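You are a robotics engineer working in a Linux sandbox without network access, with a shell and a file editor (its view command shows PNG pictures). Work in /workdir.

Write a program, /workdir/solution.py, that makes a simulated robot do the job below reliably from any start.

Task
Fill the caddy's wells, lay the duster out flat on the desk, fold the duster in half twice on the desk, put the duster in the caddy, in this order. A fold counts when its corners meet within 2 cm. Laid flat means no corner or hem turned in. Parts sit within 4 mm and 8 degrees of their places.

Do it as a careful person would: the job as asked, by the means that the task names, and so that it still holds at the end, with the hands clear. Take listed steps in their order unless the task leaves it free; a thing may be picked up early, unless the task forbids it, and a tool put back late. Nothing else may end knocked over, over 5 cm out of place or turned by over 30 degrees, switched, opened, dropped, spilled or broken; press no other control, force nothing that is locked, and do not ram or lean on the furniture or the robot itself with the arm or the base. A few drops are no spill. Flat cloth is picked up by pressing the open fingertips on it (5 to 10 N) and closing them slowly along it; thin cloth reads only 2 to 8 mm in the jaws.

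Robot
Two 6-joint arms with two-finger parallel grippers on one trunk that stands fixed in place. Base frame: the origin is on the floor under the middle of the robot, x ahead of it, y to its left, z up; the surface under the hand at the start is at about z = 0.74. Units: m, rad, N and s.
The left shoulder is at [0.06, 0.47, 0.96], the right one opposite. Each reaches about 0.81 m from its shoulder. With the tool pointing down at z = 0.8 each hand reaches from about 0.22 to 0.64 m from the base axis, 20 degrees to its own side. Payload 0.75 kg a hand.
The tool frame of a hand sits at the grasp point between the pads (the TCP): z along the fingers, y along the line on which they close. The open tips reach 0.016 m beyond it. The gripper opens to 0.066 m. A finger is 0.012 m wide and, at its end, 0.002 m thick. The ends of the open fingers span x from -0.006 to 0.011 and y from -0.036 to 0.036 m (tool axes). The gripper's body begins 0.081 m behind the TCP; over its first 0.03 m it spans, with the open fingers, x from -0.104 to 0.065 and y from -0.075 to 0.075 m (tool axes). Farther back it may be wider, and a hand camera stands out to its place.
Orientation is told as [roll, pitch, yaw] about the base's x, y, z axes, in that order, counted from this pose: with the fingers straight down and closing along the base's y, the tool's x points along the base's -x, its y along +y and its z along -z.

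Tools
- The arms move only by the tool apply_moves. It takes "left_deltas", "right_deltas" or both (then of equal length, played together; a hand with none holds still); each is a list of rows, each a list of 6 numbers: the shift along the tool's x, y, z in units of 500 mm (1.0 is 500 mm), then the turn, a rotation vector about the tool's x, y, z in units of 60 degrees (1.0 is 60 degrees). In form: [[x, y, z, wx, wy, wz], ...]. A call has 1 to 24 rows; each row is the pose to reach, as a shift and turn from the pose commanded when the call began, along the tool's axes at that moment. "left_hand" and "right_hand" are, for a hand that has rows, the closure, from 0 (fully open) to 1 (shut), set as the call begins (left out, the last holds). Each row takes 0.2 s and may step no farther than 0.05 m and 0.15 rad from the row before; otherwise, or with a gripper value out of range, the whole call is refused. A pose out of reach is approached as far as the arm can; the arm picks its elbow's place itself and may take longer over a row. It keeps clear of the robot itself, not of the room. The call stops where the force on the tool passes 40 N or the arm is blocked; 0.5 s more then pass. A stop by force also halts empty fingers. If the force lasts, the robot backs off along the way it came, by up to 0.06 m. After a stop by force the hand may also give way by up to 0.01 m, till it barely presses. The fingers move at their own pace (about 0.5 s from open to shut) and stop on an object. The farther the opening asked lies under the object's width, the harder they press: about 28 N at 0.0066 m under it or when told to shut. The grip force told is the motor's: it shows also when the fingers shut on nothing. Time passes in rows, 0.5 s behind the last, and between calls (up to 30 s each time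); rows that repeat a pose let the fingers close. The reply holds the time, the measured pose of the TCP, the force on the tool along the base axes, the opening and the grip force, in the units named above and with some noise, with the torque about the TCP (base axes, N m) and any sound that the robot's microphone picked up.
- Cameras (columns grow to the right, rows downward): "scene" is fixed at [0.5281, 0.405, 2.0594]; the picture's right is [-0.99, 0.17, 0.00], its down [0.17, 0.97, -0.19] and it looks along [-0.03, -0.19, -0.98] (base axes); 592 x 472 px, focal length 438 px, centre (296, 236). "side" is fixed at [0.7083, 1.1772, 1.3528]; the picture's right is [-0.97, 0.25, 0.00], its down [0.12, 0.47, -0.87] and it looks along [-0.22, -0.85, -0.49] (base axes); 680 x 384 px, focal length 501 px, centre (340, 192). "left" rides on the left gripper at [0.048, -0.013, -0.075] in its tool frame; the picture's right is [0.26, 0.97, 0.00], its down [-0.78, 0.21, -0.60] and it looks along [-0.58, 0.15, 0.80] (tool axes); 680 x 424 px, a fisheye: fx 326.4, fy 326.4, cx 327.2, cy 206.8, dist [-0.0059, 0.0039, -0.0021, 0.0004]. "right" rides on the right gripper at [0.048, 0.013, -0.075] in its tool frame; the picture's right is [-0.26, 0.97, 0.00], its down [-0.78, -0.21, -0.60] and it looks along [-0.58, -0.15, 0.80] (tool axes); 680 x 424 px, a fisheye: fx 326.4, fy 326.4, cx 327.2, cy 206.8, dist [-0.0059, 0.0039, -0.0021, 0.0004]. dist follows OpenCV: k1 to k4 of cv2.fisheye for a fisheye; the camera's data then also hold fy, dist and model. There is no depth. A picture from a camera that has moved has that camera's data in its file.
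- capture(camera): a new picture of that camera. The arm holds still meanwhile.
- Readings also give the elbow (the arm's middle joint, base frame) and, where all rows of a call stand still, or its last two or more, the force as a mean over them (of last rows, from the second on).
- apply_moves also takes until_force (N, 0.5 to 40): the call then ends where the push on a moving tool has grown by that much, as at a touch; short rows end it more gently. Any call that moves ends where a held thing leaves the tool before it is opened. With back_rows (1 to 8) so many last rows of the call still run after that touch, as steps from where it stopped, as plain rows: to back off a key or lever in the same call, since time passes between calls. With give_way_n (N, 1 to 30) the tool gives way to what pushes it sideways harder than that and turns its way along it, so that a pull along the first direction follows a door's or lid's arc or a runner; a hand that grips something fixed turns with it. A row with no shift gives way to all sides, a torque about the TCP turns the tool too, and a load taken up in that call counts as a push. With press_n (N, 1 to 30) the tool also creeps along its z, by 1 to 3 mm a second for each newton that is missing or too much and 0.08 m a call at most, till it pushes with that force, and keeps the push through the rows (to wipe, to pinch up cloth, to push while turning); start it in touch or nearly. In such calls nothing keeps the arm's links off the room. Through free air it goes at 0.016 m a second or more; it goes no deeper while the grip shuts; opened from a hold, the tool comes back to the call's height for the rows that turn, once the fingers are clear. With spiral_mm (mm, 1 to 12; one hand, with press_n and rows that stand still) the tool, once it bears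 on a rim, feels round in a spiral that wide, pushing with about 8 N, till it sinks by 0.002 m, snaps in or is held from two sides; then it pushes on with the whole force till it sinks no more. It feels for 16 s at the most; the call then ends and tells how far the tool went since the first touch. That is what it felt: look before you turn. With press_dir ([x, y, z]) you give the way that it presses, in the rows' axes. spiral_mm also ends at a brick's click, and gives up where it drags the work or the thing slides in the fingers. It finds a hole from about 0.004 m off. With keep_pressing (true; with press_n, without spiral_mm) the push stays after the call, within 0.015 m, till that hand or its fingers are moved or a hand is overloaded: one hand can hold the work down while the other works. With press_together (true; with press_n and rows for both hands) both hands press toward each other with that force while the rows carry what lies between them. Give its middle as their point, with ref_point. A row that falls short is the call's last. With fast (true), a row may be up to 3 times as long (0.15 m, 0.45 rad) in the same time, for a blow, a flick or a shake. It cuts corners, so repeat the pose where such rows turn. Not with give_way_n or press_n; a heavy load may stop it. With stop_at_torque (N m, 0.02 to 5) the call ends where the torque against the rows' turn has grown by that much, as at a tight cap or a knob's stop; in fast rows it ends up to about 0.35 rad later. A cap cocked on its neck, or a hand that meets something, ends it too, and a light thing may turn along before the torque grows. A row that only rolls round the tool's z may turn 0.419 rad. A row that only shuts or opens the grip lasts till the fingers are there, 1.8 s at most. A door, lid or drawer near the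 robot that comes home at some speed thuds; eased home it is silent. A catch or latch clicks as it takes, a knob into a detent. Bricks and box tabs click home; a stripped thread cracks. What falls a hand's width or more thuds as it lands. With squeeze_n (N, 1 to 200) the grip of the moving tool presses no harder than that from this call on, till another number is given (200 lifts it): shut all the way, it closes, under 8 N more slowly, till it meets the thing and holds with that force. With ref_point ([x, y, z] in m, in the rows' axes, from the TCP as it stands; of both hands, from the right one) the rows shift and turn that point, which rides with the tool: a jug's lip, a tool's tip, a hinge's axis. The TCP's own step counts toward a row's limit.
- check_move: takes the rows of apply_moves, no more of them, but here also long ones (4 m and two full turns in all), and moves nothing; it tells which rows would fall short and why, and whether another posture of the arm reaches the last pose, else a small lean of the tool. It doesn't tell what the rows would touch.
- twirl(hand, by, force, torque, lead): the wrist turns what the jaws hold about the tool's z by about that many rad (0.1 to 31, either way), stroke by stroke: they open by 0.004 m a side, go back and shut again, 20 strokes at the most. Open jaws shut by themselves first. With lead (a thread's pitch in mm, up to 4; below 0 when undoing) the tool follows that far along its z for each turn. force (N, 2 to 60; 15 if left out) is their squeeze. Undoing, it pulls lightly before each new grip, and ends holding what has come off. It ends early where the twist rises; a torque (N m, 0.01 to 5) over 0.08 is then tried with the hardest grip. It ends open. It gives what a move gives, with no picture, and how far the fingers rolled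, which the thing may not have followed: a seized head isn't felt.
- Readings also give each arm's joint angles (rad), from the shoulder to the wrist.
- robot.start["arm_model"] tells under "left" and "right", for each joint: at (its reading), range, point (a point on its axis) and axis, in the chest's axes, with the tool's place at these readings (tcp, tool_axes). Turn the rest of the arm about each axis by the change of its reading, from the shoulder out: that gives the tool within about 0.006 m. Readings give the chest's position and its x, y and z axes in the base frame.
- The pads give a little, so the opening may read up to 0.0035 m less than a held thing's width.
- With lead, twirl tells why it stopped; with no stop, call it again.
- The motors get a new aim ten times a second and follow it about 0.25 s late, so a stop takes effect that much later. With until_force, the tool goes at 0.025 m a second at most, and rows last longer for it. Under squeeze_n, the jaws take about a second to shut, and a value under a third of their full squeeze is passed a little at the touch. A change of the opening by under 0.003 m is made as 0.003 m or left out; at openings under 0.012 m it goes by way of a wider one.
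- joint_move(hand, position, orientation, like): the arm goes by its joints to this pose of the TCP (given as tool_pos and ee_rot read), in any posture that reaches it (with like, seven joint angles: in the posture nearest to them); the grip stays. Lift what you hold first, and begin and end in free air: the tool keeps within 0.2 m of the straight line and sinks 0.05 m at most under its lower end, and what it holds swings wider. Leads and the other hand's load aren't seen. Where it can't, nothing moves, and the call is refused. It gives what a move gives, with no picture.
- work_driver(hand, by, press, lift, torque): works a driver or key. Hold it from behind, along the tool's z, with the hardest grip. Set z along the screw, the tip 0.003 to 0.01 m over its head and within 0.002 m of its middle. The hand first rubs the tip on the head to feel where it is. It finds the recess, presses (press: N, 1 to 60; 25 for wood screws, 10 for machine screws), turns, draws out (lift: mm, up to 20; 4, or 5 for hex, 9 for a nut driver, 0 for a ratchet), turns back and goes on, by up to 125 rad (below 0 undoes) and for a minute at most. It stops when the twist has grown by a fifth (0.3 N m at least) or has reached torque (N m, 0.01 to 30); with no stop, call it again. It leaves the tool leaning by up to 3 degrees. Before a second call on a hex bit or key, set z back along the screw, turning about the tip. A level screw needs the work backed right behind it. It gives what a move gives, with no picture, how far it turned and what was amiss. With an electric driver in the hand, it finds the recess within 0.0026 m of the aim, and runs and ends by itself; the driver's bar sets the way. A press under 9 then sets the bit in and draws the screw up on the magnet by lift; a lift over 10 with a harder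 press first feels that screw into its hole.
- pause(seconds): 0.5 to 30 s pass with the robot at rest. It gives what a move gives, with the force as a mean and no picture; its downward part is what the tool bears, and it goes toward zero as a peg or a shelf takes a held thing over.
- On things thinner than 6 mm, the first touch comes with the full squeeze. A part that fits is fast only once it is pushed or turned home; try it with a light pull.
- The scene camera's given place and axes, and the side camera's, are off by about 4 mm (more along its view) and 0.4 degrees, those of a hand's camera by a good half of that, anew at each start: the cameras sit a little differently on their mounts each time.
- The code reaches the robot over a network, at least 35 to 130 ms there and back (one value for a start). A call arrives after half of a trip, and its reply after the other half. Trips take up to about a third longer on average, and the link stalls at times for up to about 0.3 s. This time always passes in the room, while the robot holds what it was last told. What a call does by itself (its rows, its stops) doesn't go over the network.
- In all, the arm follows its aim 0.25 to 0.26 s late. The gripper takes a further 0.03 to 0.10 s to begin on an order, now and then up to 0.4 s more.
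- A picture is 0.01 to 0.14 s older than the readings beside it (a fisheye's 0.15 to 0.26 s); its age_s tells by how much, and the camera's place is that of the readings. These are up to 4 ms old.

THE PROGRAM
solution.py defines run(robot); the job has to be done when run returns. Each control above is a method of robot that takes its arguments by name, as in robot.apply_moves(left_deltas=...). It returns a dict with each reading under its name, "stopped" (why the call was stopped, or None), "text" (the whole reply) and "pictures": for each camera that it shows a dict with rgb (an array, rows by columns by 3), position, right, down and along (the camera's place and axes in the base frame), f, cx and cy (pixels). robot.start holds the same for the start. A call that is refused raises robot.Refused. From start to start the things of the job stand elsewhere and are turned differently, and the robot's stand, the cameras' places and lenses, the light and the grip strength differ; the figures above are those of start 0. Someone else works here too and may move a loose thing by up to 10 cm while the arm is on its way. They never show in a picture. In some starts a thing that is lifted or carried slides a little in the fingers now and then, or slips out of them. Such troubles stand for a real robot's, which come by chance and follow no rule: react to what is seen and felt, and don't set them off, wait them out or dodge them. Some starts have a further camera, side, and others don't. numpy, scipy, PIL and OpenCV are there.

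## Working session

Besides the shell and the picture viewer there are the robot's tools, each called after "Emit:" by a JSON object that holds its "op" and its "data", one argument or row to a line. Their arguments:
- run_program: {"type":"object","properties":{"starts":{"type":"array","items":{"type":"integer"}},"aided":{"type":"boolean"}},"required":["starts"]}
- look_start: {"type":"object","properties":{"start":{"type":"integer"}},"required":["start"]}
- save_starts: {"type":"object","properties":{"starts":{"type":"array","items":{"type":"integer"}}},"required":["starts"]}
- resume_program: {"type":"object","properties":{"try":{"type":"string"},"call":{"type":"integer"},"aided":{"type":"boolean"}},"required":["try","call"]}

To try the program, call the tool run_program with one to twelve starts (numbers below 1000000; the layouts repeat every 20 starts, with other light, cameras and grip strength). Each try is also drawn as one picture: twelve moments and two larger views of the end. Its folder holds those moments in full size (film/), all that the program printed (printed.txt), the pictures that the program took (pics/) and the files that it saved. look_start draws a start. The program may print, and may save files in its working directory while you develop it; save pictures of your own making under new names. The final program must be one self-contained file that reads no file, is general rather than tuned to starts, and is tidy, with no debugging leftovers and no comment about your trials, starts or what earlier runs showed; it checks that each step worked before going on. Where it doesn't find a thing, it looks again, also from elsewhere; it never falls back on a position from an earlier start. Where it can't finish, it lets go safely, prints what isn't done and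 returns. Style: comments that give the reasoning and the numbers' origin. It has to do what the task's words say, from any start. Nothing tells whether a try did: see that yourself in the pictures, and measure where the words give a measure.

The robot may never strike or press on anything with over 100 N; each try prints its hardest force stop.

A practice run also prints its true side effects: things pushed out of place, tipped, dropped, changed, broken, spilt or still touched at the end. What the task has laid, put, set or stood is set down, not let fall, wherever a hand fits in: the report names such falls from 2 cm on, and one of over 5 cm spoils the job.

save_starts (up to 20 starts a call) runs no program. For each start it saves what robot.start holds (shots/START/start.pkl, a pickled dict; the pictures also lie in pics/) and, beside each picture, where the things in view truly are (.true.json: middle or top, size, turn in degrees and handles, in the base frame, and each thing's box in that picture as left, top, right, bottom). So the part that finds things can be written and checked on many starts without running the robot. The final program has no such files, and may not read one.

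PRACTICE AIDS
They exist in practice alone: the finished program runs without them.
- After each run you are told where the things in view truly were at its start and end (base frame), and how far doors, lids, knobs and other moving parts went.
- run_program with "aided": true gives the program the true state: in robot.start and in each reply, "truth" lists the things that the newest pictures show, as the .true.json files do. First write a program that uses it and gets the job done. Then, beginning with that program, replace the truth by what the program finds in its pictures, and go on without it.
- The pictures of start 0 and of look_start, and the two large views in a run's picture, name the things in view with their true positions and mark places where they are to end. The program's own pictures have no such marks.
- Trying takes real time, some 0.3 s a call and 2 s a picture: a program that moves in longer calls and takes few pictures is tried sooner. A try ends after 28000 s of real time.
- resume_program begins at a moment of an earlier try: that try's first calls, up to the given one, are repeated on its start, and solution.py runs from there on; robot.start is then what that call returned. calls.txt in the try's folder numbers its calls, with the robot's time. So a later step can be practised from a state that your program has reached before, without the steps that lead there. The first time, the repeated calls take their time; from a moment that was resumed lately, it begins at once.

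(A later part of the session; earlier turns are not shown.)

```bash
cd /workdir && cat src/70_pinch.py src/78_fold.py
```

```text
# ---------------------------------------------------------------------------------------------
# Holding cloth. A hand's state is told as a key: its fingertips' x, y and height over the desk,
# its yaw, and the level rotation vector by which it is swung from hanging straight down.
# ---------------------------------------------------------------------------------------------
TIP = np.array([0.0025, 0, TIP_LENGTH])     # the middle of the fingers' ends, which are 17 mm long
INSET = 0.015                               # a pinch's middle is this far from a corner
HOVER = pose(-UP * 0.07)                    # from here a hand's camera sees the hem sharply


def hand_at(key):
    axes = turn([*key[4:], 0]) @ tool_axes(key[3])
    return pose(key[:3] + UP * (DESK_Z + 0.0085 * abs(axes[2, 0])) - axes @ TIP, axes)


def key_of(hand):
    swing = unit(np.cross(hand[:3, 2], UP)) * np.arccos(np.clip(-hand[2, 2], -1, 1))
    tip = carry(hand, TIP) - UP * (DESK_Z + 0.0085 * abs(hand[2, 0]))
    return np.r_[tip, heading(-turn(-swing) @ hand[:3, 0]), swing[:2]]


class Pinch:
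    """One finger bears on the cloth, the other on the desk beside it. As they close, the inner one
    draws all layers against the outer one, and they buckle up between the pads."""
    DEPTHS = {1: 0.028, 2: 0.032, 4: 0.042}     # of the inner finger from the edge, by layers

    def __init__(self, arm, edge, inward, layers, yaw, lean):
        self.arm, self.edge, self.inward, self.yaw, self.lean = arm, edge, inward, yaw, lean
        self.depth = self.DEPTHS[layers]
        self.opening = self.depth + 0.011
        self.roll = np.arcsin(layers * LAYER / self.opening)        # so that both touch
        self.shift = np.zeros(2)            # from the scene camera's cloth to the hand camera's

    def hand(self, height):
        tips = np.r_[self.edge + self.shift + self.inward * (self.depth - self.opening / 2), height]
        axes = turn(np.r_[-left_of(self.inward), 0] * self.roll) @ tool_axes(self.yaw, self.lean)
        return hand_at(np.r_[tips, key_of(pose((0, 0, 0), axes))[3:]])

    def in_reach(self):
        return self.arm.reaches(self.hand(0) @ HOVER, self.hand(0.02), self.hand(0), self.hand(-0.025))


class Pincher(Porter):
    def plan_pinch(self, arm, ways, layers, ahead=None):
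        """The best (cost, Pinch) of the ways (cost, point on the edge, direction into the cloth).
        With ahead, the hand has to face that way."""
        best, solids = (np.inf, None), self.obstacles()
        for (extra, edge, inward), side in itertools.product(ways, (-1, 1)):
            yaw = heading(inward) + side * np.pi / 2
            if ahead is not None and toward(yaw) @ ahead <= 0:
                continue
            if desk_margin(self.survey.desk, edge - 0.011 * inward) < 0.006:
                continue
            for lean in np.arange(0, 0.76, 0.05):
                pinch = Pinch(arm, edge, inward, layers, yaw, lean)
                if pinch.in_reach():
                    hands = [pinch.hand(0) @ HOVER, pinch.hand(0.02), pinch.hand(0)]
                    room = clearance(hand_points(pinch.opening), hands, solids)
                    cost = extra + lean + 0.1 * arm.solve(hands[2])[5] ** 2 + max(0.025 - room, 0) * 40
                    if room > 0.008 and cost < best[0]:
                        best = cost, pinch
                    if room > 0.025:
                        break
        return best

    def plan_corner(self, arm, tip, ahead=None, best_way=None):
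        """A corner can be taken from any side between its two hems' normals."""
        ways = []
        for angle in heading(tip.inward) + np.linspace(-np.pi / 4, np.pi / 4, 5):
            along = left_of(toward(angle))
            cost = 0.5 * abs(wrap(angle - heading(tip.inward if best_way is None else best_way)))
            ways.append((cost, tip.xy + along * (along @ tip.inward) * np.sqrt(2) * INSET, toward(angle)))
        return self.plan_pinch(arm, ways, 1, ahead)

    def look_closely(self, arm, place, *search):
        """How far the outline at a place is from where the scene camera saw it, as this hand has it."""
        shot = self.survey.shoot(arm)
        shot.hide(self.others())
        return self.cloth.shift_seen(shot, self.survey.desk, place, *search)

    def take(self, *pinches):
        """Pinch the cloth. Tells whether each hand holds it; if not, none does."""
        self.body.grip({pinch.arm: pinch.opening for pinch in pinches})
        for pinch in pinches:
            self.travel(pinch.arm, pinch.hand(0) @ HOVER)
            shift = self.look_closely(pinch.arm, pinch.edge + 0.008 * pinch.inward)
            if shift is None:
                return False
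            pinch.shift = shift
            for _ in range(4):
                pinch.lean += 0 if pinch.in_reach() else 0.04
            if not pinch.in_reach():
                return False
        self.body.settle({pinch.arm: pinch.hand(0.024) for pinch in pinches}, 0.003, 2)
        # An arm yields by about 4.5 mm/N at 1 m from its shoulder. With its friction, the 5 to
        # 10 N that are needed read as 11 N.
        soft = {p.arm: 0.0045 * norm(p.edge - p.arm.shoulder[:2]) ** 2 for p in pinches}
        self.body.go({p.arm: p.hand(0.006 - 5 * soft[p.arm]) for p in pinches}, step=0.008, rest=1)
        for _ in range(4):
            if any(abs(arm.force[2] - 11) > 2.5 for arm in soft):
                self.body.press({arm: np.clip((11 - arm.force[2]) * soft[arm], -0.006, 0.01) for arm in soft})
        self.pressed(pinches)
        for _ in range(3):                  # the robot may stop the fingers as they rub on the desk
            if not self.body.grip({arm: 0 for arm in soft}, rows=3, squeeze_n=60) or max(
                    arm.width for arm in soft) < 0.015:
                break
            self.body.press({arm: np.clip((11 - arm.force[2]) * soft[arm], -0.006, 0.015) for arm in soft})
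        if self.holding(soft):
            return True
        self.let_go(soft)
        return False

    def pressed(self, pinches):
        pass

    @staticmethod
    def holding(arms):
        """One layer reads about 2.5 mm, shut empty fingers 0."""
        return all(0.0008 < arm.width < 0.025 for arm in arms)

    def cloth_ways(self, keys, starts, step):
        """The poses through keys (x, y, height, yaw) for each arm, all reaching them together.
        Where an arm is too short, its hand swings outward."""
        tracks = {}
        for arm in keys:
            track = np.vstack([key_of(starts[arm])] + [np.r_[key, 0, 0] for key in keys[arm]])
            out = np.array([heading(key[:2] - arm.shoulder[:2]) for key in track])
            track[:, 3] = out + wrap(track[:, 3] - out)
            track[1:, 3] = np.clip(track[1:, 3], out[1:] - 2.6, out[1:] + 2.6)
            tracks[arm] = track
        steps = np.abs(np.diff(list(tracks.values()), axis=1))
        marks = np.r_[0, np.cumsum(np.maximum(norm(steps[..., :3]) / step, norm(steps[..., 3:]) / 0.12).max(0) + 1e-6)]
        rows, ways = np.linspace(0, marks[-1], int(marks[-1]) + 2)[1:], {}
        for arm, track in tracks.items():
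            track = np.array([np.interp(rows, marks, column) for column in track.T]).T
            outward = np.array([[0, 0, 0, 0, *-left_of(unit(key[:2] - arm.shoulder[:2]))] for key in track])
            needs = [next((swing for swing in np.arange(0, 1.6, 0.04) if arm.reaches(hand_at(key + swing * out))), None)
                     for key, out in zip(track, outward)]
            if None in needs:
                return None
            needs = (np.array(needs) - 0.07 * np.abs(rows[:, None] - rows)).max(1)
            ways[arm] = [hand_at(key) for key in track + needs[:, None] * outward]
            if any(arm.solve(hand) is None for hand in ways[arm]):
                return None
        return ways

    def lead(self, keys, step=0.025, rest=1):
        """Take held cloth through keys. Tells whether it got there with the cloth still held."""
        ways = self.cloth_ways(keys, {arm: arm.pose for arm in keys}, step)
        for _ in range(3 if ways else 0):
            stopped = self.body.follow(ways, rest=rest)
            if not stopped or "force" in stopped or not self.holding(keys):
                return not stopped and self.holding(keys)
            # The robot takes thin cloth that settles in the jaws for lost, and stops.
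            row = np.argmin(sum(norm(np.array(way)[:, :3, 3] - arm.pose[:3, 3]) for arm, way in ways.items()))
            ways = {arm: way[row:] for arm, way in ways.items()}
        return False

    def let_go(self, arms, away=(0, 0), rise=0.04):
        """Open a little and rise, drawing away so that the pinched flap sinks outward."""
        self.body.grip({arm: min(arm.width + 0.026, FULL_OPENING) for arm in arms})
        keys = {arm: [key_of(arm.pose)[:4] + [*away, up, 0] for up in (rise, 0.09)] for arm in arms}
        self.body.follow(self.cloth_ways(keys, {arm: arm.pose for arm in arms}, 0.02)
                         or {arm: line(arm.pose, arm.over(arm.pose, 0.85)) for arm in arms})

    def give_up(self, arms):
        """Bring down what is still held, clear of the caddy, and let it go."""
        holders = [arm for arm in arms if self.holding([arm])]
        for arm in arms:
            if arm not in holders:
                self.let_go([arm])
                self.park(arm)
        keys = {arm: key_of(arm.pose)[:4] for arm in holders}
        if any(key[2] > 0.03 or key[1] < FLAT_Y - 0.2 for key in keys.values()):
            middle = np.mean([key[1] for key in keys.values()])
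            for arm, (x, y, height, yaw) in keys.items():
                high = max(height, 0.3 * (y < FLAT_Y - 0.2))
                y_end = FLAT_Y + (y - middle if len(holders) > 1 else 0.1 * arm.side)
                keys[arm] = [[x, y, high, yaw], [0.53, y_end, high, yaw], [0.38, y_end, 0.012, yaw]]
            self.lead(keys)
        if holders:
            self.let_go(holders)


# ---------------------------------------------------------------------------------------------
# Folding and stowing the duster
# ---------------------------------------------------------------------------------------------
# The end of a fold's arc, as (way still to go, height). It stays inside the circle about the
# crease, so the lower layer isn't pulled along. From its first point the corner to be met is in view.
FOLD_END = ((0.07, 0.09), (0.025, 0.05), (0, 0.022), (0, 0.008))


class Folder(Spreader):
    over, aside, at, sweep, inset, rise_by = [0.008, 0.0], [-0.005, 0.0], 0.5, 0.015, 0.015, 0.04

    def plan_first_fold(self):
        """For each hand: a pinch on the near hem, the point of the far one that it is to meet, and
        the corner there."""
        near_right, far_right, far_left, near_left = self.rectangle_seen()
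        moves = []
        for arm, corner, other, goal in ((self.right, near_right, near_left, far_right),
                                         (self.left, near_left, near_right, far_left)):
            inset = self.inset * unit(other - corner)
            pinch = self.plan_pinch(arm, [(0, corner + inset, unit(goal - corner))], 1, inset)[1]
            moves.append((pinch, goal + inset, goal))
        return moves if all(move[0] for move in moves) else None

    def plan_second_fold(self):
        """One hand takes the middle of the left end to the right one; only it reaches both."""
        near_right, far_right, far_left, near_left = self.rectangle_seen()
        edge, goal = far_left + self.at * (near_left - far_left), far_right + self.at * (near_right - far_right)
        pinch = self.plan_pinch(self.left, [(0, edge, unit(goal - edge))], 2, far_left - near_left)[1]
        return [(pinch, goal, far_right)] if pinch else None

    def fold(self, moves, layers):
        """Tells whether the cloth was laid over."""
        pinches, goals, corners = zip(*moves)
        arms = [pinch.arm for pinch in pinches]
        if not self.take(*pinches):
            return False
        if layers == 1:     # the far hem is out of reach: lifting high draws it nearer
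            rise, drawn = ((0, 0.03), (0, 0.16), (0, 0.1)), 0.09
        else:               # the closing fingers have drawn the cloth by half their opening
            rise, drawn = ((0.008, 0.03), (0.05, 0.09), (0.125, 0.115)), 0.018
        starts = [key_of(arm.pose) for arm in arms]
        shifts = [-drawn * pinch.inward for pinch in pinches]

        def keys(first, last):
            found = {}
            for pinch, goal, start, shift in zip(pinches, goals, starts, shifts):
                way = pinch.inward
                end = (goal + shift + (self.over[layers - 1] - pinch.depth) * way
                       + self.aside[layers - 1] * left_of(way))
                marks = [(start[:2] + gone * way, height) for gone, height in first]
                marks += [(end - to_go * way, height) for to_go, height in last]
                found[pinch.arm] = [[*xy, height + (layers - 1) * 2 * LAYER, start[3]] for xy, height in marks]
            return found

        done = self.lead(keys(rise, FOLD_END[:1]), rest=2)
        for k, arm in enumerate(arms if done else []):
            shift = self.look_closely(arm, corners[k] + 0.01 * unit(self.cloth.middle - corners[k]), shifts[k], 0.045)
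            self.saw(shifts[k], shift)
            shifts[k] = shifts[k] if shift is None else shift
        if done and self.lead(keys((), FOLD_END[1:]), 0.015):
            self.laid()
            self.let_go(arms, self.sweep * pinches[0].inward, self.rise_by)
            return True
        self.give_up(arms)
        return False

    def saw(self, *args):
        pass

    def laid(self):
        pass

    stow_at = 0.35

    def plan_stow(self):
        """The right hand takes all four layers by the right hems. It lets the opposite edge down in
        the tray and draws the hems away from it, along one of the tray's axes."""
        arm, corners = self.right, self.rectangle_seen()
        inward = left_of(unit(corners[1] - corners[0]))
        _, pinch = self.plan_pinch(arm, [(0, corners[1] + self.stow_at * (corners[0] - corners[1]), inward)], 4)
        if pinch is None:
            return None
        best, solids = (np.inf, None), self.others() + [STAND]
        middle = carry(on_desk(self.survey.caddy), [*TRAY_MIDDLE, 0])[:2]
        for way in self.survey.caddy[2] + np.arange(4) * np.pi / 2:
            spin = way - heading(inward)
            yaw = key_of(pinch.hand(0))[3] + spin
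            end = middle + about_z(spin)[:2, :2] @ (pinch.edge + pinch.depth * inward - corners.mean(0))
            keys = [[*(end + toward(way) * along), height, yaw]
                    for along, height in ((0.1, 0.19), (0.1, 0.14), (0.06, 0.09), (0.015, 0.04), (0, 0.025))]
            start = hand_at(np.r_[keys[0], 0, 0])
            ways = self.cloth_ways({arm: keys}, {arm: start}, 0.02)
            if ways:
                room = clearance(hand_points(0.04), ways[arm][3:], solids)
                last = ways[arm][-1]
                cost = np.arccos(-last[2, 2]) + 0.3 * np.arccos(-ways[arm][2][2, 2]) + max(0.03 - room, 0) * 40 + 0.1 * arm.solve(last)[5] ** 2
                if room > 0.008 and cost < best[0] and abs(wrap(yaw - heading(end - arm.shoulder[:2]))) < 2.6:
                    best = cost, (pinch, keys, way)
        return best[1]

    def stow(self, plan):
        pinch, keys, way = plan
        arm = pinch.arm
        if not self.take(pinch):
            return False
        x, y, _, yaw = key_of(arm.pose)[:4]
        inward = 0.04 * pinch.inward
        high = 0.29                         # its lower edge then passes over the bottle
        if self.lead({arm: [[x, y, 0.03, yaw], [*([x, y] + inward), 0.12, yaw], [*([x, y] + inward), high, yaw],
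                            [*keys[0][:2], high, keys[0][3]], keys[0]]}, 0.03, rest=3):
            self.laid()
            if self.lead({arm: keys[1:]}, 0.015):
                self.laid()
                self.let_go([arm])
                return True
        self.give_up([arm])
        return False
```

```bash
cd /workdir && cat src/50_worker.py src/60_caddy.py src/75_duster.py
```

```text
# ---------------------------------------------------------------------------------------------
# Getting about and looking
# ---------------------------------------------------------------------------------------------
CLEAR_Z = 0.93                              # empty fingers pass over the tallest thing (0.86) here


class Worker:
    def __init__(self, robot):
        self.body = Body(robot)
        self.survey = Survey(self.body)
        self.left, self.right = self.body.arms
        self.things = the_things()
        self.cloth = None                   # the duster's outline, as last seen

    def well(self, thing):
        """The pose that a thing has in its well."""
        return on_desk(self.survey.caddy) @ pose([*WELLS[thing.name][0], CADDY_FLOOR])

    def others(self, but=None):
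        """The things whose places are known; those in wells go with the caddy."""
        for thing in self.things:
            if thing.in_well and thing is not but:
                thing.pose = self.well(thing)
        return [thing for thing in self.things if thing is not but and thing.pose is not None]

    def obstacles(self, but=None):
        return self.others(but) + [STAND, Solid(on_desk(self.survey.caddy), CADDY_SIZE)]

    def rise(self, arm, z=CLEAR_Z):
        target = arm.over(arm.pose, z)
        if arm.pose[2, 3] < z - 0.015 and target is not None:
            self.body.go({arm: target}, step=0.04)

    def travel(self, arm, target):
        """Take an empty hand to a pose, over everything on the desk."""
        over = arm.over(target, CLEAR_Z)
        self.rise(arm)
        self.body.swing(arm, target if over is None else over)
        self.body.go({arm: target}, rest=1)

    def park(self, *arms):
        """Fold the arms over the stand, where they hide nothing from the scene camera."""
        for arm in arms:
            home = pose([0.13, 0.23 * arm.side, 1.08], tool_axes(-2.2 * arm.side))
            if gap(arm.pose, home)[0] > 0.05:
                self.rise(arm, 1.0)
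                self.body.swing(arm, home)

    def gaze(self, arm, eye, target, yaw):
        """The tool pose that has its camera at eye and shows target just above the fingers."""
        axes = tool_axes(yaw)
        free_view = axes @ unit(np.array([-0.3, 0.08 * arm.side, 0.95]))
        sight = unit(np.asarray(target) - eye)
        axes = turn(unit(np.cross(free_view, sight)) * np.arccos(free_view @ sight)) @ axes
        return pose(eye - axes @ self.survey.mounts[arm][:3, 3], axes)

    def look(self, arm, target, back, height, yaw, reach=12, with_caddy=False):
        """Take a picture of a point with a hand's camera, from so far back toward the shoulder
        (more, if the arm needs it) and so high over it. Yaw counts from the arm's own heading."""
        out = heading(np.asarray(target) - arm.shoulder)
        for more in np.arange(0, 0.7, 0.02):
            eye = target + np.r_[-(back + more) * toward(out), height]
            view = self.gaze(arm, eye, target, out + yaw)
            if arm.reaches(view):
                break
        self.travel(arm, view)
        shot = self.survey.shoot(arm)
        shot.hide(self.others())
        shot.fitted = self.survey.fit(shot, reach, with_caddy)
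        return shot

    def see_caddy(self, arm, doubt):
        """Take a hand's picture and fit the caddy to it, which may be off by about doubt."""
        shot = self.survey.shoot(arm)
        shot.hide(self.others())
        self.survey.loosen(doubt)
        shot.fitted = any(self.survey.fit(shot, reach) for reach in (12, 30))
        return shot

    def overview(self):
        """With the arms out of the way, see where the caddy and the duster are now."""
        self.park(self.left, self.right)
        shot = self.survey.shoot()
        shot.hide([thing for thing in self.others() if thing.in_well])
        self.survey.loosen(0.003)
        if not self.survey.fit(shot, 6):
            self.find_caddy()
        shot.hide([])
        self.cloth = Outline(shot)
        return shot

    def find_caddy(self):
        """Find the caddy anew, with nothing taken for granted about its place."""
        self.park(self.left, self.right)
        for _ in range(3):
            if self.survey.find_caddy(self.survey.shoot()):
                return
        raise Trouble("the caddy isn't to be seen")

    def calibrate(self):
        """Show the caddy and the desk's edges to each hand from postures that differ in all joints."""
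        self.park(self.left, self.right)
        self.survey.find_desk(self.survey.shoot())
        self.find_caddy()
        views = {self.right: ((0.12, 0.36, 0.0), (0.05, 0.3, 1.0), (0.28, 0.27, -0.2), (0.05, 0.3, -1.0)),
                 self.left: ((0.25, 0.38, 0.0), (0.3, 0.27, -0.5), (0.2, 0.3, 0.7))}
        for arm, looks in views.items():
            fitted = 0
            for back, height, yaw in looks:
                middle = np.r_[self.survey.caddy[:2], DESK_Z + CADDY_SIZE[2]]
                fitted += self.look(arm, middle, back, height, yaw, 20 if fitted else 45, True).fitted
            if fitted < 2:
                raise Trouble(f"the {arm.name} hand's camera doesn't make out the caddy")
            if arm is self.left:            # its own part of the desk, too
                corner = carry(on_desk(self.survey.desk), DESK_CORNERS[3] + [0.15, -0.15, 0])
                self.look(arm, np.maximum(corner, [0.4, 0.45, 0]), 0.0, 0.36, 1.4, 20)
            self.park(arm)


# ---------------------------------------------------------------------------------------------
# Shifting the caddy. Its wells may lie beyond the arms' reach, and it may stand where the hands
# need room for the duster. It is slid by a wall of its tray, and put back in the end.
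# ---------------------------------------------------------------------------------------------
FLAT_Y = 0.125                              # the duster is laid out about here, where both hands reach
WALL_GRIPS = ([(x, -0.1363, 0.0) for x in (-0.07, 0, 0.07)]         # x, y and the wall's heading
              + [(x, y, np.pi / 2) for x in (-0.1233, 0.1233) for y in (-0.09, -0.04, 0.005)])
WALL_OPENING = 0.032
EASY_REACH = 0.6                            # from the shoulder, with the fingers straight down


def spots_of(places, points):
    """Where points of the caddy are when it stands at each of these (x, y, yaw)."""
    spots = np.exp(1j * places[:, 2:]) * (np.asarray(points) @ [1, 1j])
    return np.stack([spots.real, spots.imag], -1) + places[:, None, :2]


def room_at(places, points):
    """How far the nearest of these points is from the caddy at each of these places."""
    local = ((points @ [1, 1j]) - (places[:, :2] @ [1, 1j])[:, None]) * np.exp(-1j * places[:, 2:])
    out = np.abs(np.stack([local.real, local.imag], -1)) - CADDY_SIZE[:2] / 2
    return (norm(np.maximum(out, 0)) + np.minimum(out.max(-1), 0)).min(1)


class Porter(Worker):
    def caddy_goal(self, cost_of):
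        """The best place that the caddy can be slid to without touching anything (or None).

        A cost of 1 is worth 0.1 m or 45 degrees of sliding, and so is sliding it at all.
        """
        now, desk = self.survey.caddy, self.survey.desk
        moves = lattice((-20, -20, -18), (20, 20, 18), 1) * [0.02, 0.02, np.pi / 18]
        corners = spots_of(now + moves, rectangle((0, 0), CADDY_SIZE[:2])) - desk[:2]
        # It may jut out a little over the desk's right end; the wall behind it mustn't touch.
        fits = ((corners > -DESK_SIZE / 2 - [0, 0.07]) & (corners < DESK_SIZE / 2 - 0.01)).all((1, 2))
        fits &= corners[..., 0].min(1) + desk[0] > STAND_FRONT + 0.03
        fits &= self.holdable(now + moves, [self.right], EASY_REACH - 0.015)
        cost = cost_of(now + moves) + np.where(
            moves.any(1), np.where(fits, 1, np.inf) + norm(moves[:, :2]) / 0.1 + np.abs(moves[:, 2]) / 0.8, 0)
        order = np.argsort(cost)[:min(4000, np.isfinite(cost).sum())]
        points = [thing.filling(thing.pose)[:, :2] for thing in self.others() if not thing.in_well]
        points = np.vstack(points + [self.cloth.points[::10] if self.cloth.found else np.zeros((1, 2))])
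        points = np.unique(np.round(points / 0.008), axis=0) * 0.008
        if not len(order):
            return None
        # It strays by up to 2 cm from its way, so nothing may come nearer than it is or than that.
        ways = [now + part * moves[order] for part in np.linspace(0, 1, 13)]
        room = np.min([np.where(self.holdable(places, self.body.arms, EASY_REACH + 0.04 * (k < 5)),
                                room_at(places, points), -1) for k, places in enumerate(ways)], 0)
        room[~moves[order].any(1)] = 1
        cost = cost[order] + np.where(room < min(0.02, room_at(now[None], points)[0] - 0.002), np.inf,
                                      np.maximum(0.045 - room, 0) / 0.025)
        return now + moves[order[cost.argmin()]] if np.isfinite(cost.min()) else None

    @staticmethod
    def holdable(places, arms, reach):
        grips = spots_of(places, np.array(WALL_GRIPS)[:, :2])
        return np.min([norm(grips - arm.shoulder[:2]).min(1) for arm in arms], 0) < reach

    @staticmethod
    def in_the_way(places):
        """Whether the caddy would stand where the duster or the right hand has to go. At the far
        right corner the hand leans back, with its camera low; the filled wells stand higher."""
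        right = FLAT_Y - DUSTER_SIDE / 2
        hem, back = lattice((0.28, right), (0.7, right + 0.2), 0.04), np.array([[0.56, right - 0.04]])
        wells = spots_of(places, [middle for middle, _ in WELLS.values()])
        return ((room_at(places, hem) < 0.05) | (room_at(places, back) < 0.08)
                | (wells[..., 1].max(1) > right - 0.14) | (norm(wells - back).min(1) < 0.16))

    def wall_grip(self, places):
        """The arm and the grip (in the caddy's frame) that last longest along these places."""
        move, options = places[-1] - places[0], []
        twist = 0.7 * np.clip(move[2] / 0.3, -1, 1)
        things = [(thing.in_well, thing) for thing in self.others()]
        for arm, (x, y, along), flip, lean in itertools.product(
                self.body.arms, WALL_GRIPS, (0, np.pi), (0, 0.25, -0.25, 0.5, -0.5)):
            grip = pose([x, y, CADDY_SIZE[2] - 0.003], tool_axes(along + flip, lean))
            first = on_desk(places[0]) @ grip
            if not arm.reaches(shifted(first, UP * 0.05), first):
                continue
            count, last = 0, first
            for place in places:
                hands = [twisted(on_desk(place) @ grip, twist * part) for part in (0, 1)]
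                back = on_desk(places[0]) @ inverse(on_desk(place))     # what rides along stays put
                points = hand_points(WALL_OPENING)
                if not arm.reaches(last, *hands) or clearance(points, hands, [STAND]) < 0.01 or any(
                        clearance(points, [back @ hand if rides else hand for hand in hands], [thing]) < 0.008
                        for rides, thing in things):
                    break
                count, last = count + 1, hands[0]
            # The grip is little more than a pivot: it does best in line with the way, and pulling.
            lever = about_z(places[0][2])[:2, :2] @ [x, y]
            strain = abs(lever @ left_of(move)) * 30 - lever @ move[:2] * 10
            options.append((-count + abs(lean) + strain + 0.3 * (lean < 0), count, arm, grip))
        options = [option for option in options if option[1] > 1]
        return min(options, key=lambda option: option[0])[1:] if options else None

    def stroke(self, goal):
        """Slide the caddy toward a place as far as one grip allows."""
        now = self.survey.caddy
        move = goal - now
        places = np.linspace(now, goal, int(np.ceil(max(norm(move[:2]) / 0.03, abs(move[2]) / 0.17))) + 1)
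        choice = self.wall_grip(places)
        if choice is None:
            raise Trouble("no hand can take hold of the caddy")
        count, arm, grip = choice
        self.body.grip({arm: WALL_OPENING})
        self.travel(arm, shifted(on_desk(now) @ grip, UP * 0.05))
        if not self.see_caddy(arm, 0.004).fitted or norm(self.survey.caddy - now) > 0.06:
            return
        self.body.settle({arm: shifted(on_desk(self.survey.caddy) @ grip, UP * 0.025)}, 0.002)
        self.body.go({arm: on_desk(self.survey.caddy) @ grip}, step=0.015, rest=1)
        if arm.pose[2, 3] < RIM_Z + 0.006:  # else a finger has come down on the wall
            self.body.grip({arm: 0}, rows=2, squeeze_n=200)
            self.drag_caddy(arm, grip, list(places[1:count]) + [places[count - 1]] * 3)
        self.body.grip({arm: WALL_OPENING})
        self.rise(arm, RIM_Z + 0.06)

    def drag_caddy(self, arm, grip, places):
        """The pads are narrow, so the caddy turns only once the hand is twisted well ahead of it."""
        twist, along = 0.0, unit(np.cross(UP, grip[:3, 1]))
        for place in places:
            hand = twisted(on_desk(place) @ grip, twist)
            if not arm.reaches(arm.pose, hand) or arm.width < 0.001:
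                return
            stopped = self.body.go({arm: hand}, step=0.015, rest=1)
            # Guess its place from where the hand is, and let the scene camera correct that.
            yaw = place[2] - 0.3 * (place[2] - self.survey.caddy[2])
            self.survey.reset("caddy", np.r_[(arm.pose[:3, 3] - about_z(yaw) @ grip[:3, 3])[:2], yaw],
                              [0.01, 0.01, 0.1])
            shot = self.survey.shoot()
            shot.hide(self.others())
            if not self.survey.fit(shot, 12) or (stopped and "force" in stopped):
                return
            slid = carry(inverse(on_desk(self.survey.caddy)), arm.pose[:3, 3]) - grip[:3, 3]
            miss = wrap(place[2] - self.survey.caddy[2])
            if norm(slid) > 0.025 or abs(miss) > 0.35 or (np.all(place == places[-1]) and abs(miss) < 0.035):
                return
            place_along = along * (slid @ along)
            grip, twist = shifted(grip, 0.7 * place_along), np.clip(twist + 1.2 * miss, -0.9, 0.9)

    def slide_caddy(self, goal, within=0.012):
        """The goal's yaw tells the way round. Tells whether the caddy got there."""
        turned_so_far = self.survey.caddy[2]
        for strokes in range(8):
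            turned_so_far += wrap(self.survey.caddy[2] - turned_so_far)
            move = np.r_[goal[:2] - self.survey.caddy[:2], goal[2] - turned_so_far]
            there = norm(move[:2]) < within and abs(move[2]) < 6 * within
            if there or strokes == 7:
                return there
            self.stroke(self.survey.caddy + move)
            self.overview()


def twisted(where, angle):
    return pose(where[:3, 3], about_z(angle) @ where[:3, :3])


# ---------------------------------------------------------------------------------------------
# Spreading the duster
# ---------------------------------------------------------------------------------------------
class Spreader(Pincher):
    def __init__(self, robot):
        super().__init__(robot)
        self.pulled = []                    # the tips that were pulled, so as to try others next
        self.areas = []                     # what the duster covered before each move
        self.turn_over = False

    @property
    def near_x(self):
        """The flat duster's near hem, with room before it for a finger on the desk, and for a hand."""
        return max(self.survey.desk[0] - DESK_SIZE[0] / 2 + 0.035, 0.315)

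    def see_duster(self, layers=1):
        for _ in range(3):
            self.cloth = Outline(self.overview(), DESK_Z + layers * LAYER)
            if self.cloth.found:
                return
        raise Trouble("the duster isn't to be seen")

    def rectangle_seen(self):
        """The duster's corners, from near right on anticlockwise, if its outline has four clean ones."""
        corners, short = self.cloth.quadrangle()
        if corners is None or short.max() > 0.02:
            return None
        return np.roll(corners, -np.argmin(corners.sum(1)), 0)

    def lies_flat(self):
        corners = self.rectangle_seen()
        return (corners is not None and self.cloth.area > 0.95 * DUSTER_SIDE ** 2
                and self.cloth.quadrangle()[1].max() < 0.012
                and np.abs(norm(corners - np.roll(corners, 1, 0)) - DUSTER_SIDE).max() < 0.02)

    def slide(self, goal, layers):
        """Draw the duster's middle to a goal with a fingertip. Cloth clings to cloth more than to
        the desk, so all layers come along. A pull in line with the middle doesn't turn it."""
        by, points = goal - self.cloth.middle, self.cloth.points
        spot = points[np.argmax(unit(points - self.cloth.middle) @ by)] - 0.035 * unit(by)
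        for arm in sorted(self.body.arms, key=lambda arm: norm(spot + by / 2 - arm.shoulder[:2])):
            yaw, low = heading(spot - arm.shoulder[:2]), layers * LAYER - 0.006
            keys = [[*spot, 0.06, yaw], [*spot, low, yaw], [*(spot + by), low, yaw], [*(spot + by), 0.06, yaw]]
            ways = self.cloth_ways({arm: keys}, {arm: hand_at(np.r_[keys[0], 0, 0])}, 0.01)
            if ways and clearance(hand_points(0), ways[arm], self.obstacles()) > 0.008:
                self.body.grip({arm: 0})
                self.travel(arm, ways[arm][0])
                self.body.follow(ways)
                return True
        return False

    def hems(self):
        """(doubt, tip, next tip) for the stretches of the outline that may be a hem from corner to corner."""
        found = []
        for a, b in itertools.permutations(self.cloth.tips, 2):
            outward, inward = self.cloth.bulge(a, b)
            length = norm(b.xy - a.xy)
            if 0.22 < length < DUSTER_SIDE + 0.02 and outward < 0.035:
                found.append((a.flaw + b.flaw + max(0.3 - length, 0) / 0.05 + (outward + inward) / 0.025, a, b))
        return found

    def plan_lift(self, most_doubt):
        """(Pinches at the two ends of a hem, the hem's length between them, whether it is on the
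        duster's far side), or None."""
        best = (np.inf, None)
        for doubt, *tips in self.hems():
            right, left = sorted(tips, key=lambda tip: tip.xy[1])
            if doubt < most_doubt and left.xy[1] - right.xy[1] > 0.1:
                across = left_of(unit(tips[1].xy - tips[0].xy))
                plans = [self.plan_corner(arm, tip, other.xy - tip.xy, across)
                         for arm, tip, other in ((self.right, right, left), (self.left, left, right))]
                cost = doubt + 0.5 * (plans[0][0] + plans[1][0])
                if cost < best[0]:
                    # The blurred tips lie about 3 mm inside the true corners.
                    held = [pinch.edge + pinch.depth * pinch.inward for _, pinch in plans]
                    insets = (held[0] - right.xy - held[1] + left.xy) @ unit(left.xy - right.xy)
                    best = cost, ([pinch for _, pinch in plans], DUSTER_SIDE - insets - 0.006, across[0] < 0)
        return best[1]

    def lift_and_lay(self, pinches, span, is_far):
        """Hang the duster up by a hem, and draw it out as it comes down on the desk.

        A hem that was turned in keeps a curl. If the curl is toward the desk it rolls under again,
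        so when a lay has failed the next one turns the duster over. If the hands hold such a hem
        (it reads as two layers) they lay it at the far side, and the other one comes in reach.
        """
        if not self.take(*pinches):
            return
        arms = self.body.arms
        doubled = max(arm.width for arm in arms) > 0.0046
        outward = doubled or is_far != self.turn_over
        turned = outward != is_far
        self.turn_over = not (doubled or turned)
        self.laying(outward, turned)

        def keys(*marks):
            return {arm: [[x, FLAT_Y + arm.side * span / 2, height, -arm.side * np.pi / 2] for x, height in marks]
                    for arm in arms}

        # When turned over, the pinched flap rolls in unless the cloth is taut and is wiped outward.
        way, start = (1, 0.25) if outward else (-1, 0.66)
        end = 0.585 if outward else 0.32 if turned else self.near_x + 2 * INSET
        lift = keys((0.46, 0.3), (start + 0.08 * way, 0.34), (start, 0.32))
        for arm in arms:
            lift[arm].insert(0, key_of(arm.pose)[:4] + [0, 0, 0.08, 0])
        if self.lead(lift, 0.035, rest=3) and self.lead(keys(
                (start + 0.06 * way, 0.265), (start + 0.21 * way, 0.12), (end - 0.04 * way, 0.035), (end, 0.01)), 0.03):
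            self.let_go(arms, (0.028 * way, 0), 0.005) if turned else self.let_go(arms, (0.015 * way, 0))
        else:
            self.give_up(arms)

    def laying(self, *args):
        pass

    def pull_corner(self, height):
        """Pull a tip away from the heap, which draws a hem straight; lifted high, it shakes folds
        out. The best place to pull it to is where the right hand can take it."""
        goals = np.array([[self.near_x + 0.07, FLAT_Y - 0.15], [0.42, 0.5], [0.62, 0.3]])
        options = []
        for tip, (k, goal) in itertools.product(self.cloth.tips, enumerate(goals)):
            pull = min((goal - tip.xy) @ unit(tip.xy - self.cloth.middle), 0.25)
            again = sum(norm(tip.xy - before) < 0.03 for before in self.pulled)
            if pull > 0.03 or height > 0.1:
                options.append((0.6 * tip.flaw - 8 * pull + (k > 0) + 0.7 * again, tip, goal))
        for _, tip, goal in sorted(options, key=lambda option: option[0]):
            _, pinch = min((self.plan_corner(arm, tip) for arm in self.body.arms
                            if norm(goal - arm.shoulder[:2]) < 0.68), key=lambda plan: plan[0])
            if pinch:
                self.pulled.append(tip.xy)
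                if self.take(pinch):
                    x, y, _, yaw = key_of(pinch.arm.pose)[:4]
                    start = np.array([x, y]) if height < 0.1 else goal + 0.28 * unit([0.47, FLAT_Y + 0.05] - goal)
                    end = yaw + wrap(heading(start - goal) - heading(tip.inward))
                    if self.lead({pinch.arm: [[x, y, 0.035, yaw], [*start, height, yaw],
                                              [*goal, 0.03, end], [*goal, 0.008, end]]}):
                        self.let_go([pinch.arm], 0.015 * unit(goal - start))
                    else:
                        self.give_up([pinch.arm])
                return
        raise Trouble("no hand can take hold of the duster")

    def spread_more(self):
        """Make one move toward a flat duster."""
        share, short = self.cloth.area / DUSTER_SIDE ** 2, self.near_x - self.cloth.points[:, 0].min()
        if share > 0.78 and short > 0.012 and self.slide(self.cloth.middle + [short, 0], 1):
            return
        self.areas.append(share)
        if len(self.areas) > 2 and share < min(self.areas[-3] + 0.04, 0.7):
            self.areas.clear()
            return self.pull_corner(0.4)
        plan = self.plan_lift(4.2 + 0.4 * len(self.pulled))
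        if plan:
            self.lift_and_lay(*plan)
        else:
            self.pull_corner(0.035)
```

```bash
cd /workdir && cat src/65_fill.py; cat dev/exp13.py dev/exp9.py
```

```text
# ---------------------------------------------------------------------------------------------
# Filling the wells. They leave only 1.2 mm of play and have no chamfer, so each thing is lined up
# in the picture of the hand that holds it.
# ---------------------------------------------------------------------------------------------
BEFORE = pose(-UP * 0.06)                   # the last look before a grasp is from here


class Filler(Porter):
    def examine(self, thing, point):
        """Look closely at a spot. If the thing is there, note how it stands or lies."""
        arm = min(self.body.arms, key=lambda arm: norm(point - arm.shoulder) + 0.25 * (arm is self.left))
        in_tray = np.all(np.abs(carry(inverse(on_desk(self.survey.caddy)), point)[:2]) < CADDY_SIZE[:2] / 2)
        thing.pose = None
        for back, yaw in ((0.07, 0.0), (0.0, 0.8)):
            shot = self.look(arm, np.r_[point[:2], RIM_Z], back, 0.23, yaw, 12, in_tray)
            if norm(point[:2] - self.well(thing)[:2, 3]) < 0.03 and self.seated(thing, shot):
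                return True
            where, share = thing.search(shot, point, DESK_Z + CADDY_FLOOR * in_tray)
            if share > 0.68:
                thing.pose, thing.at_rest = where, True
            if share > 0.68 or share < 0.3:
                break
        return thing.pose is not None

    def take_stock(self):
        """See where everything is, and look closely at what isn't where it was."""
        shot = self.overview()
        for thing in self.things:
            if thing.in_well:
                continue
            spots = thing.spots(shot, self.survey.desk)
            if thing.pose is not None:
                last = carry(thing.pose, thing.parts[0][1].mean(0))
                if any(norm((spot - last)[:2]) < 0.025 for spot in spots[:2]) and thing.at_rest:
                    continue
                spots.insert(1, last)
            if not any(self.examine(thing, spot) for spot in spots) and not self.hunt(thing):
                raise Trouble(f"the {thing.name} isn't to be seen")

    def hunt(self, thing):
        """Search the desk with the hands' cameras."""
        for arm, x, y in ((self.right, 0.4, -0.4), (self.right, 0.4, -0.1), (self.right, 0.65, -0.25),
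                          (self.left, 0.45, 0.15), (self.left, 0.5, 0.45)):
            shot = self.look(arm, np.array([x, y, DESK_Z]), 0.08, 0.42, 0.0)
            if any(self.examine(thing, spot) for spot in thing.spots(shot, self.survey.desk)[:2]):
                return True
            self.park(self.left, self.right)
        return False

    def grasps(self, thing, arm, leans):
        """(cost, grasp in the thing's frame, width there) of all that this arm can do now."""
        solids, found = self.obstacles(thing), []
        for yaw in np.arange(0, 2 * np.pi, np.pi / 12 if thing.is_round else np.pi / 2):
            width = 2 * thing.parts[-1][1][:, 0].max() if thing.is_round else abs(
                left_of(toward(yaw))) @ thing.size[:2]
            points = hand_points(min(width + 0.026, FULL_OPENING))
            for lean, back in itertools.product(leans, (0, 0.008)):
                grasp = pose(UP * thing.hold, tool_axes(yaw, lean)) @ pose(-UP * back)
                hand = thing.pose @ grasp
                way = [shifted(hand @ BEFORE, UP * 0.03), hand @ BEFORE, between(hand @ BEFORE, hand, 0.5),
                       hand, shifted(hand, UP * 0.03), shifted(hand, UP * 0.06)]
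                if hand[2, 2] > -0.45 or abs(hand[2, 1]) > 0.3 or not arm.reaches(*way):
                    continue
                room = min(clearance(points, way, solids), clearance(HAND_BODY, way, [thing, DESK]),
                           clearance(points, [hand], [DESK]) + 0.005)
                if room > 0.005:
                    found.append((self.strain(arm, hand, room) + 0.5 * abs(lean) + 30 * back
                                  + 10 * width, grasp, width))
        return sorted(found, key=lambda entry: entry[0])

    @staticmethod
    def strain(arm, hand, room):
        """A pose costs the more, the tighter the room, the straighter the elbow and the farther the
        wrist is rolled."""
        joints = arm.solve(hand)
        return max(0.02 - room, 0) * 40 + max(0.75 - joints[2], 0) + 0.05 * joints[5] ** 2

    def way_between(self, arm, thing, grasp, hand, goal, least=0.01):
        """The lowest clear way for a held thing: if it slips out, it doesn't fall far."""
        points = np.vstack([hand_points(0.04), thing.filling(inverse(grasp))])
        for z in (RIM_Z + 0.018, 0.84, 0.88):
            ends = [arm.over(end, z + end[2, 3] - thing.filling(end @ inverse(grasp))[:, 2].min())
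                    for end in (hand, goal)]
            if ends[0] is None or ends[1] is None:
                return None
            way = arm.arc(*ends, step=0.025)
            if clearance(points, way, self.obstacles(thing) + [DESK]) > least:
                return line(hand, ends[0], 0.015) + way + line(ends[1], goal, 0.02)
        return None

    def plan_move(self, thing, goals, leans):
        """The cheapest (arm, grasp, width, goal) that takes a thing to one of the (cost, pose)."""
        solids, plans = self.obstacles(thing), []
        for arm in self.body.arms:
            near = [(cost, goal) for cost, goal in goals if norm((goal[:3, 3] - arm.shoulder)[:2]) < 0.76]
            for cost, grasp, width in self.grasps(thing, arm, leans)[:40] if near else []:
                if plans and cost > min(plan[0] for plan in plans) + 0.2:
                    break
                for extra, goal in near:
                    way = [shifted(goal @ grasp, UP * z) for z in (0.05, 0.025, 0)]
                    if arm.reaches(*way):
                        room = min(clearance(hand_points(width + 0.012), way, solids) + 0.006,
                                   clearance(HAND_BODY, way, solids + [DESK]))
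                        if room > 0.005:
                            plans.append((cost + extra + self.strain(arm, way[-1], room), arm, grasp, width, goal))
        for _, arm, grasp, width, goal in sorted(plans, key=lambda plan: plan[0])[:30]:
            if self.way_between(arm, thing, grasp, thing.pose @ grasp, shifted(goal @ grasp, UP * 0.05)):
                return arm, grasp, width, goal
        return None

    def plan_to_well(self, thing, leans):
        yaws = np.arange(0, 2 * np.pi, np.pi / 12 if thing.is_round else np.pi)
        return self.plan_move(thing, [(0, twisted(self.well(thing), yaw)) for yaw in yaws], leans)

    def plan_to_desk(self, thing):
        """To a free spot in easy reach of the right hand, clear of where the caddy may turn."""
        desk = self.survey.desk
        spots = lattice((0.29, -0.6, DESK_Z), (0.56, 0.06, DESK_Z), 0.03)
        room = np.min([solid.distance(spots + UP * 0.02) for solid in self.others(thing)]
                      + [norm(spots[:, :2] - self.survey.caddy[:2]) - 0.21,
                         (DESK_SIZE / 2 - np.abs(spots[:, :2] - desk[:2])).min(1) + 0.02]
                      + [norm(spots[:, None, :2] - self.cloth.points).min(1)] * self.cloth.found, 0)
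        out = norm((spots - self.right.shoulder)[:, :2])
        costs = 3 * norm(spots - thing.pose[:3, 3]) + 30 * np.maximum(0.09 - room, 0)
        costs[(room < 0.055) | (out < 0.3) | (out > EASY_REACH - 0.02)] = np.inf
        best = [k for k in np.argsort(costs) if np.isfinite(costs[k])]
        return self.plan_move(thing, [(costs[k], pose(spots[k], about_z(yaw))) for k in best[:6] + best[6::5]
                                      for yaw in np.arange(0, 2 * np.pi, np.pi / 4)],
                              np.arange(-1.2, 1.3, 0.15))

    def pick(self, arm, thing, grasp, width):
        """Tells whether the thing is in the fingers."""
        self.body.grip({arm: min(width + 0.026, FULL_OPENING)})
        self.travel(arm, thing.pose @ grasp @ BEFORE)
        for before in (True, False):
            shot = self.survey.shoot(arm)
            shot.hide(self.others(thing))
            where, share = thing.fit_resting(shot, thing.pose, 30 if before else 12)
            moved = gap(where, thing.pose)[0]
            if share < 0.55 or not arm.reaches(where @ grasp):
                thing.pose = None
                return False
            # The play in the gears shifts camera and fingers alike, so aim by the picture.
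            thing.pose, aim = where, arm.pose @ inverse(self.survey.hand(shot)) @ where @ grasp
            if before and moved > 0.004:
                self.body.go({arm: aim @ BEFORE})
            self.body.settle({arm: aim}, 0.0015, 2, step=0.02)
        self.body.grip({arm: 0}, rows=2, squeeze_n=200)
        if thing.name == "dry sponge":
            thing.squash = 1 + np.abs(grasp[:3, 1]).round() * (arm.width / width - 1)
        thing.held, thing.held_width, thing.at_rest = inverse(grasp), arm.width, False
        return arm.width > 0.3 * width

    def see_held(self, arm, thing, shot):
        """Where the held thing is. It may have slid or swung between the pads."""
        if arm.width < 0.5 * thing.held_width:
            return None
        shot.hide(self.others(thing))
        hand, best = self.survey.hand(shot), (None, 0.45)
        for slide, swing in [(0, 0)] + list(itertools.product((0, 0.008, 0.018), (0, 0.2, -0.2))):
            where, share = thing.fit(shot, hand @ nudge([0, 0, slide, 0, swing, 0]) @ thing.held, hand,
                                     (0.004, 0.002, 0.004, 0.015, 0.05, 0.02), 20, 0.18)
            best = max(best, (where, share), key=lambda fit: fit[1])
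            if best[1] > 0.8:
                break
        if best[0] is not None:
            thing.pose, thing.held = best[0], inverse(hand) @ best[0]
        return best[0]

    def bring(self, arm, thing, goal):
        """Carry the held thing to a pose. Tells whether it is still in the fingers."""
        grasp = inverse(thing.held)
        way = (self.way_between(arm, thing, grasp, arm.pose, goal @ grasp)
               or self.way_between(arm, thing, grasp, arm.pose, goal @ grasp, 0.0))
        stopped = self.body.follow({arm: way}, rest=1) if way else "no way"
        thing.pose = arm.pose @ thing.held
        return not stopped and arm.width > 0.5 * thing.held_width

    def aim_held(self, arm, thing, seen, goal, z):
        """The tool pose that stands the held thing upright over its goal, with its foot at z."""
        spin = heading((seen[:3, :3] @ goal[:3, :3].T)[:2, 0])
        goal = twisted(goal, spin if thing.is_round else np.pi * np.round(spin / np.pi))
        return shifted(goal, UP * (z - goal[2, 3])) @ inverse(seen) @ arm.pose

    def insert(self, arm, thing):
        """From just over its well, put the held thing in. Tells whether it went down all the way."""
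        for attempt in range(4):
            for step in range(6):
                shot = self.see_caddy(arm, 0.001 if step else 0.003)
                seen = self.see_held(arm, thing, shot)
                if seen is None or not shot.fitted:
                    return False
                aim = self.aim_held(arm, thing, seen, self.well(thing), RIM_Z + 0.005)
                miss = carry(aim @ inverse(arm.pose), carry(seen, block(thing.size * [0.7, 0.7, 0]))) - carry(
                    seen, block(thing.size * [0.7, 0.7, 0]))
                self.trace(thing, seen, miss, shot)
                if not arm.reaches(aim) or norm(miss).max() > 0.04:
                    return False
                if norm(miss[:, :2]).max() < 0.0006 + 0.0002 * step and norm(miss).max() < 0.004:
                    break
                self.body.sink(arm, aim)
            down = shifted(aim, -UP * 0.016)
            self.body.follow({arm: line(aim, down, 0.004)}, rest=1)
            if arm.pose[2, 3] < down[2, 3] + 0.005:
                thing.in_well = True
                floor = self.aim_held(arm, thing, arm.pose @ thing.held, self.well(thing), DESK_Z + CADDY_FLOOR)
                floor = shifted(down, UP * (floor[2, 3] - down[2, 3] - 0.001))
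                self.body.follow({arm: line(down, floor, 0.007)}, rest=1)
                seen = self.see_held(arm, thing, self.survey.shoot(arm))
                if seen is None or seen[2, 3] < DESK_Z + CADDY_FLOOR + 0.012:
                    return True             # if it has left the fingers, it can only have gone down
                thing.in_well = False
            self.body.sink(arm, aim)
        return False

    def release(self, arm, thing, width):
        self.body.grip({arm: min(width + 0.012, FULL_OPENING)}, rows=2)
        thing.squash = np.ones(3)
        self.rise(arm, arm.pose[2, 3] + 0.06)

    def seated(self, thing, shot):
        """Note whether a hand's picture shows the thing down in its well."""
        shot.hide(self.others(thing))
        thing.in_well, well = True, self.well(thing)
        where, share = thing.fit(shot, well, shifted(well, UP * 0.02), (0.002, 0.002, 0.002, 0.02, 0.02, 0.03), 12)
        self.trace(thing, where, share, shot)
        thing.in_well = share > 0.6 and gap(where, well)[0] < 0.012
        return thing.in_well

    def set_down(self, arm, thing, width, goal):
        """Stand the held thing on the desk."""
        if self.bring(arm, thing, shifted(goal, UP * 0.015)):
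            seen = self.see_held(arm, thing, self.survey.shoot(arm))
            seen = thing.pose if seen is None else seen
            aim = self.aim_held(arm, thing, seen, twisted(goal, heading(seen[:2, 0]) - heading(goal[:2, 0])), DESK_Z)
            self.body.go({arm: shifted(aim, UP * 0.006)}, step=0.01)
            self.body.go({arm: shifted(aim, -UP * 0.002)}, step=0.004, rest=1)
        thing.pose = arm.pose @ thing.held
        self.release(arm, thing, width)

    def move_thing(self, thing, plan, to_well):
        arm, grasp, width, goal = plan
        stood = thing.pose
        if not self.pick(arm, thing, grasp, width):
            self.release(arm, thing, FULL_OPENING)
        elif not to_well:
            self.set_down(arm, thing, width, goal)
        elif self.bring(arm, thing, shifted(goal, UP * 0.05)) and self.insert(arm, thing):
            self.release(arm, thing, width)
            self.seated(thing, self.see_caddy(arm, 0.002))
        elif arm.width > 0.5 * thing.held_width:
            self.set_down(arm, thing, width, stood)
        else:
            self.release(arm, thing, width)
            thing.pose = None

    def filling_place(self, limit):
        """Where the caddy should stand so that the right hand has no farther than limit to go."""
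        def cost_of(places):
            wells = spots_of(places, [WELLS[thing.name][0] for thing in self.things if not thing.in_well])
            out = norm(wells - self.right.shoulder[:2]).max(1)
            return np.where(out > limit, np.inf, np.maximum(out - EASY_REACH, 0) / 0.04) + self.in_the_way(places)
        return self.caddy_goal(cost_of)

    def next_move(self):
        """(thing, plan, whether it goes into its well), or None."""
        loose = [thing for thing in self.things if not thing.in_well]
        # The hand's camera sees the foot of what it holds only at leans from 0 to about 0.35.
        moves = [(thing, (0, 0.15, 0.3)) for thing in loose]
        # If nothing can go in from where it is, stand aside what hems the caddy in, lies or is far off.
        moves += [(thing, None) for thing in sorted(loose, key=self.off_caddy)
                  if self.off_caddy(thing) < 0.25 or thing.pose[2, 2] < 0.9
                  or norm((thing.pose[:3, 3] - self.right.shoulder)[:2]) > EASY_REACH]
        for thing, leans in moves + [(thing, (-0.15, 0.45, 0.6)) for thing in loose]:
            plan = self.plan_to_well(thing, leans) if leans else self.plan_to_desk(thing)
            if plan:
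                return thing, plan, bool(leans)
        return None

    def off_caddy(self, thing):
        return norm(thing.pose[:2, 3] - self.survey.caddy[:2])

    def fill_wells(self):
        limit, placed = EASY_REACH + 0.045, False
        for _ in range(20):
            self.take_stock()
            if all(thing.in_well for thing in self.things):
                return
            goal = None if placed else self.filling_place(limit)
            if goal is not None:
                placed = True
                if np.any(goal != self.survey.caddy):
                    self.slide_caddy(goal, 0.02)
                    continue
            move = self.next_move()
            if move:
                self.move_thing(*move)
            else:
                limit, placed = limit - 0.025, False
        raise Trouble("not all things could be put in their wells")

    def trace(self, *args):
        pass


class F(Tr, Folder): pass
def spread(w):
    for _ in range(12):
        w.see_duster()
        if w.lies_flat():
            if w.plan_first_fold() and desk_margin(w.survey.desk, w.rectangle_seen()).min() > 0: return
            if w.slide(np.array([w.near_x + DUSTER_SIDE / 2, FLAT_Y]), 1): continue
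        w.spread_more()
    raise Trouble('not flat')
def peek(w, corner):
    w.body.grip({w.left: FULL_OPENING})
    w.look(w.left, np.r_[corner, DESK_Z], 0.04, 0.17, 0.6, 0.1 * 0 + 2)
def run(robot):
    w = F(robot); w.calibrate()
    try:
      for cycle in range(2):
        w.inset = variant_of([.015, .035, .05], cycle); w.sweep, w.rise_by = variant_of([(.015, .04), (.028, .005)], 10 + cycle); w.at = variant_of([.5, .38], 20 + cycle)
        spread(w); w.tell('flat'); w.areas.clear(); w.pulled.clear(); w.turn_over = False
        k = K(); I = [norm(k[:, :2] - c).argmin() for c in w.rectangle_seen()]
        if not w.fold(w.plan_first_fold(), 1): w.tell('fold1 failed'); continue
        w.see_duster(2); k = K()[I]; w.tell('fold1', 'in%d sw%d' % (w.inset * 1000, w.sweep * 1000), mm(k[0] - k[1], k[3] - k[2]), w.sides())
        peek(w, w.rectangle_seen()[2])
        if cycle == 0 and variant_of([0, 0, 1], 30): w.see_duster(); w.pull_corner(.4); continue
        if not w.fold(w.plan_second_fold(), 2): w.tell('fold2 failed'); continue
        w.see_duster(4); k = K()[I]; w.tell('fold2', w.at, mm(*(k[[0, 3, 2]] - k[1])), w.sides())
        peek(w, w.rectangle_seen()[1])
        if cycle == 0 and LOG.t < 330: w.see_duster(); w.pull_corner(.4); continue
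        w.stow_at = variant_of([.35, .5], 40); w.cams = ('side', 'scene')
        ok = w.stow(w.plan_stow())
        w.overview(); k = K()[I]; w.tell('stow', w.stow_at, ok, mm(*(k[[0, 3, 2]] - k[1])), 'top', LOG.T['duster']['top_z'])
        return
    finally:
        if w.notes: w.tell('END')
def mm(*vs): return ' '.join('(%s)' % ','.join('%d' % round(x * 1000) for x in v) for v in vs)
def cad(): t = LOG.T['caddy']; return np.array([*t['centre'][:2], np.radians(t['yaw'])])
class F(Filler):
    notes = []; n = 0
    def trace(self, thing, where, what, shot):
        if np.ndim(what): self.notes.append('%.1f' % (norm(what[:, :2]).max() * 1000))
        else: self.notes.append('s%.1f/%.0f' % (what, (where[2, 3] - .745) * 1000))
    def move_thing(self, thing, plan, to_well):
        F.n += 1
        if F.n > 9: raise Trouble('too many')
        self.notes.clear(); super().move_thing(thing, plan, to_well); t = LOG.T[thing.name]
        say(thing.name[:5], 'well' if to_well else 'desk', plan[0].name[0], '%d' % np.degrees(np.arccos(-plan[1][2, 2])), *self.notes, '' if thing.in_well else 'NOT ' + mm(carry(inverse(on_desk(cad())), t['centre']) - [*WELLS[thing.name][0], .005 + thing.size[2] / 2]) + ' tilt %d' % t['tilt'])
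    def stroke(self, goal):
        a = self.survey.caddy; super().stroke(goal); b = self.survey.caddy
        say('stroke', ((goal - a) * [1000, 1000, 57.3]).round(), 'left', (np.r_[(goal - b)[:2], wrap(goal[2] - b[2])] * [1000, 1000, 57.3]).round())
def run(robot):
    w = F(robot); w.calibrate(); home = w.survey.caddy
    w.fill_wells()
    now = w.survey.caddy; home[2] = now[2] + wrap(home[2] - now[2]); w.slide_caddy(home)
```

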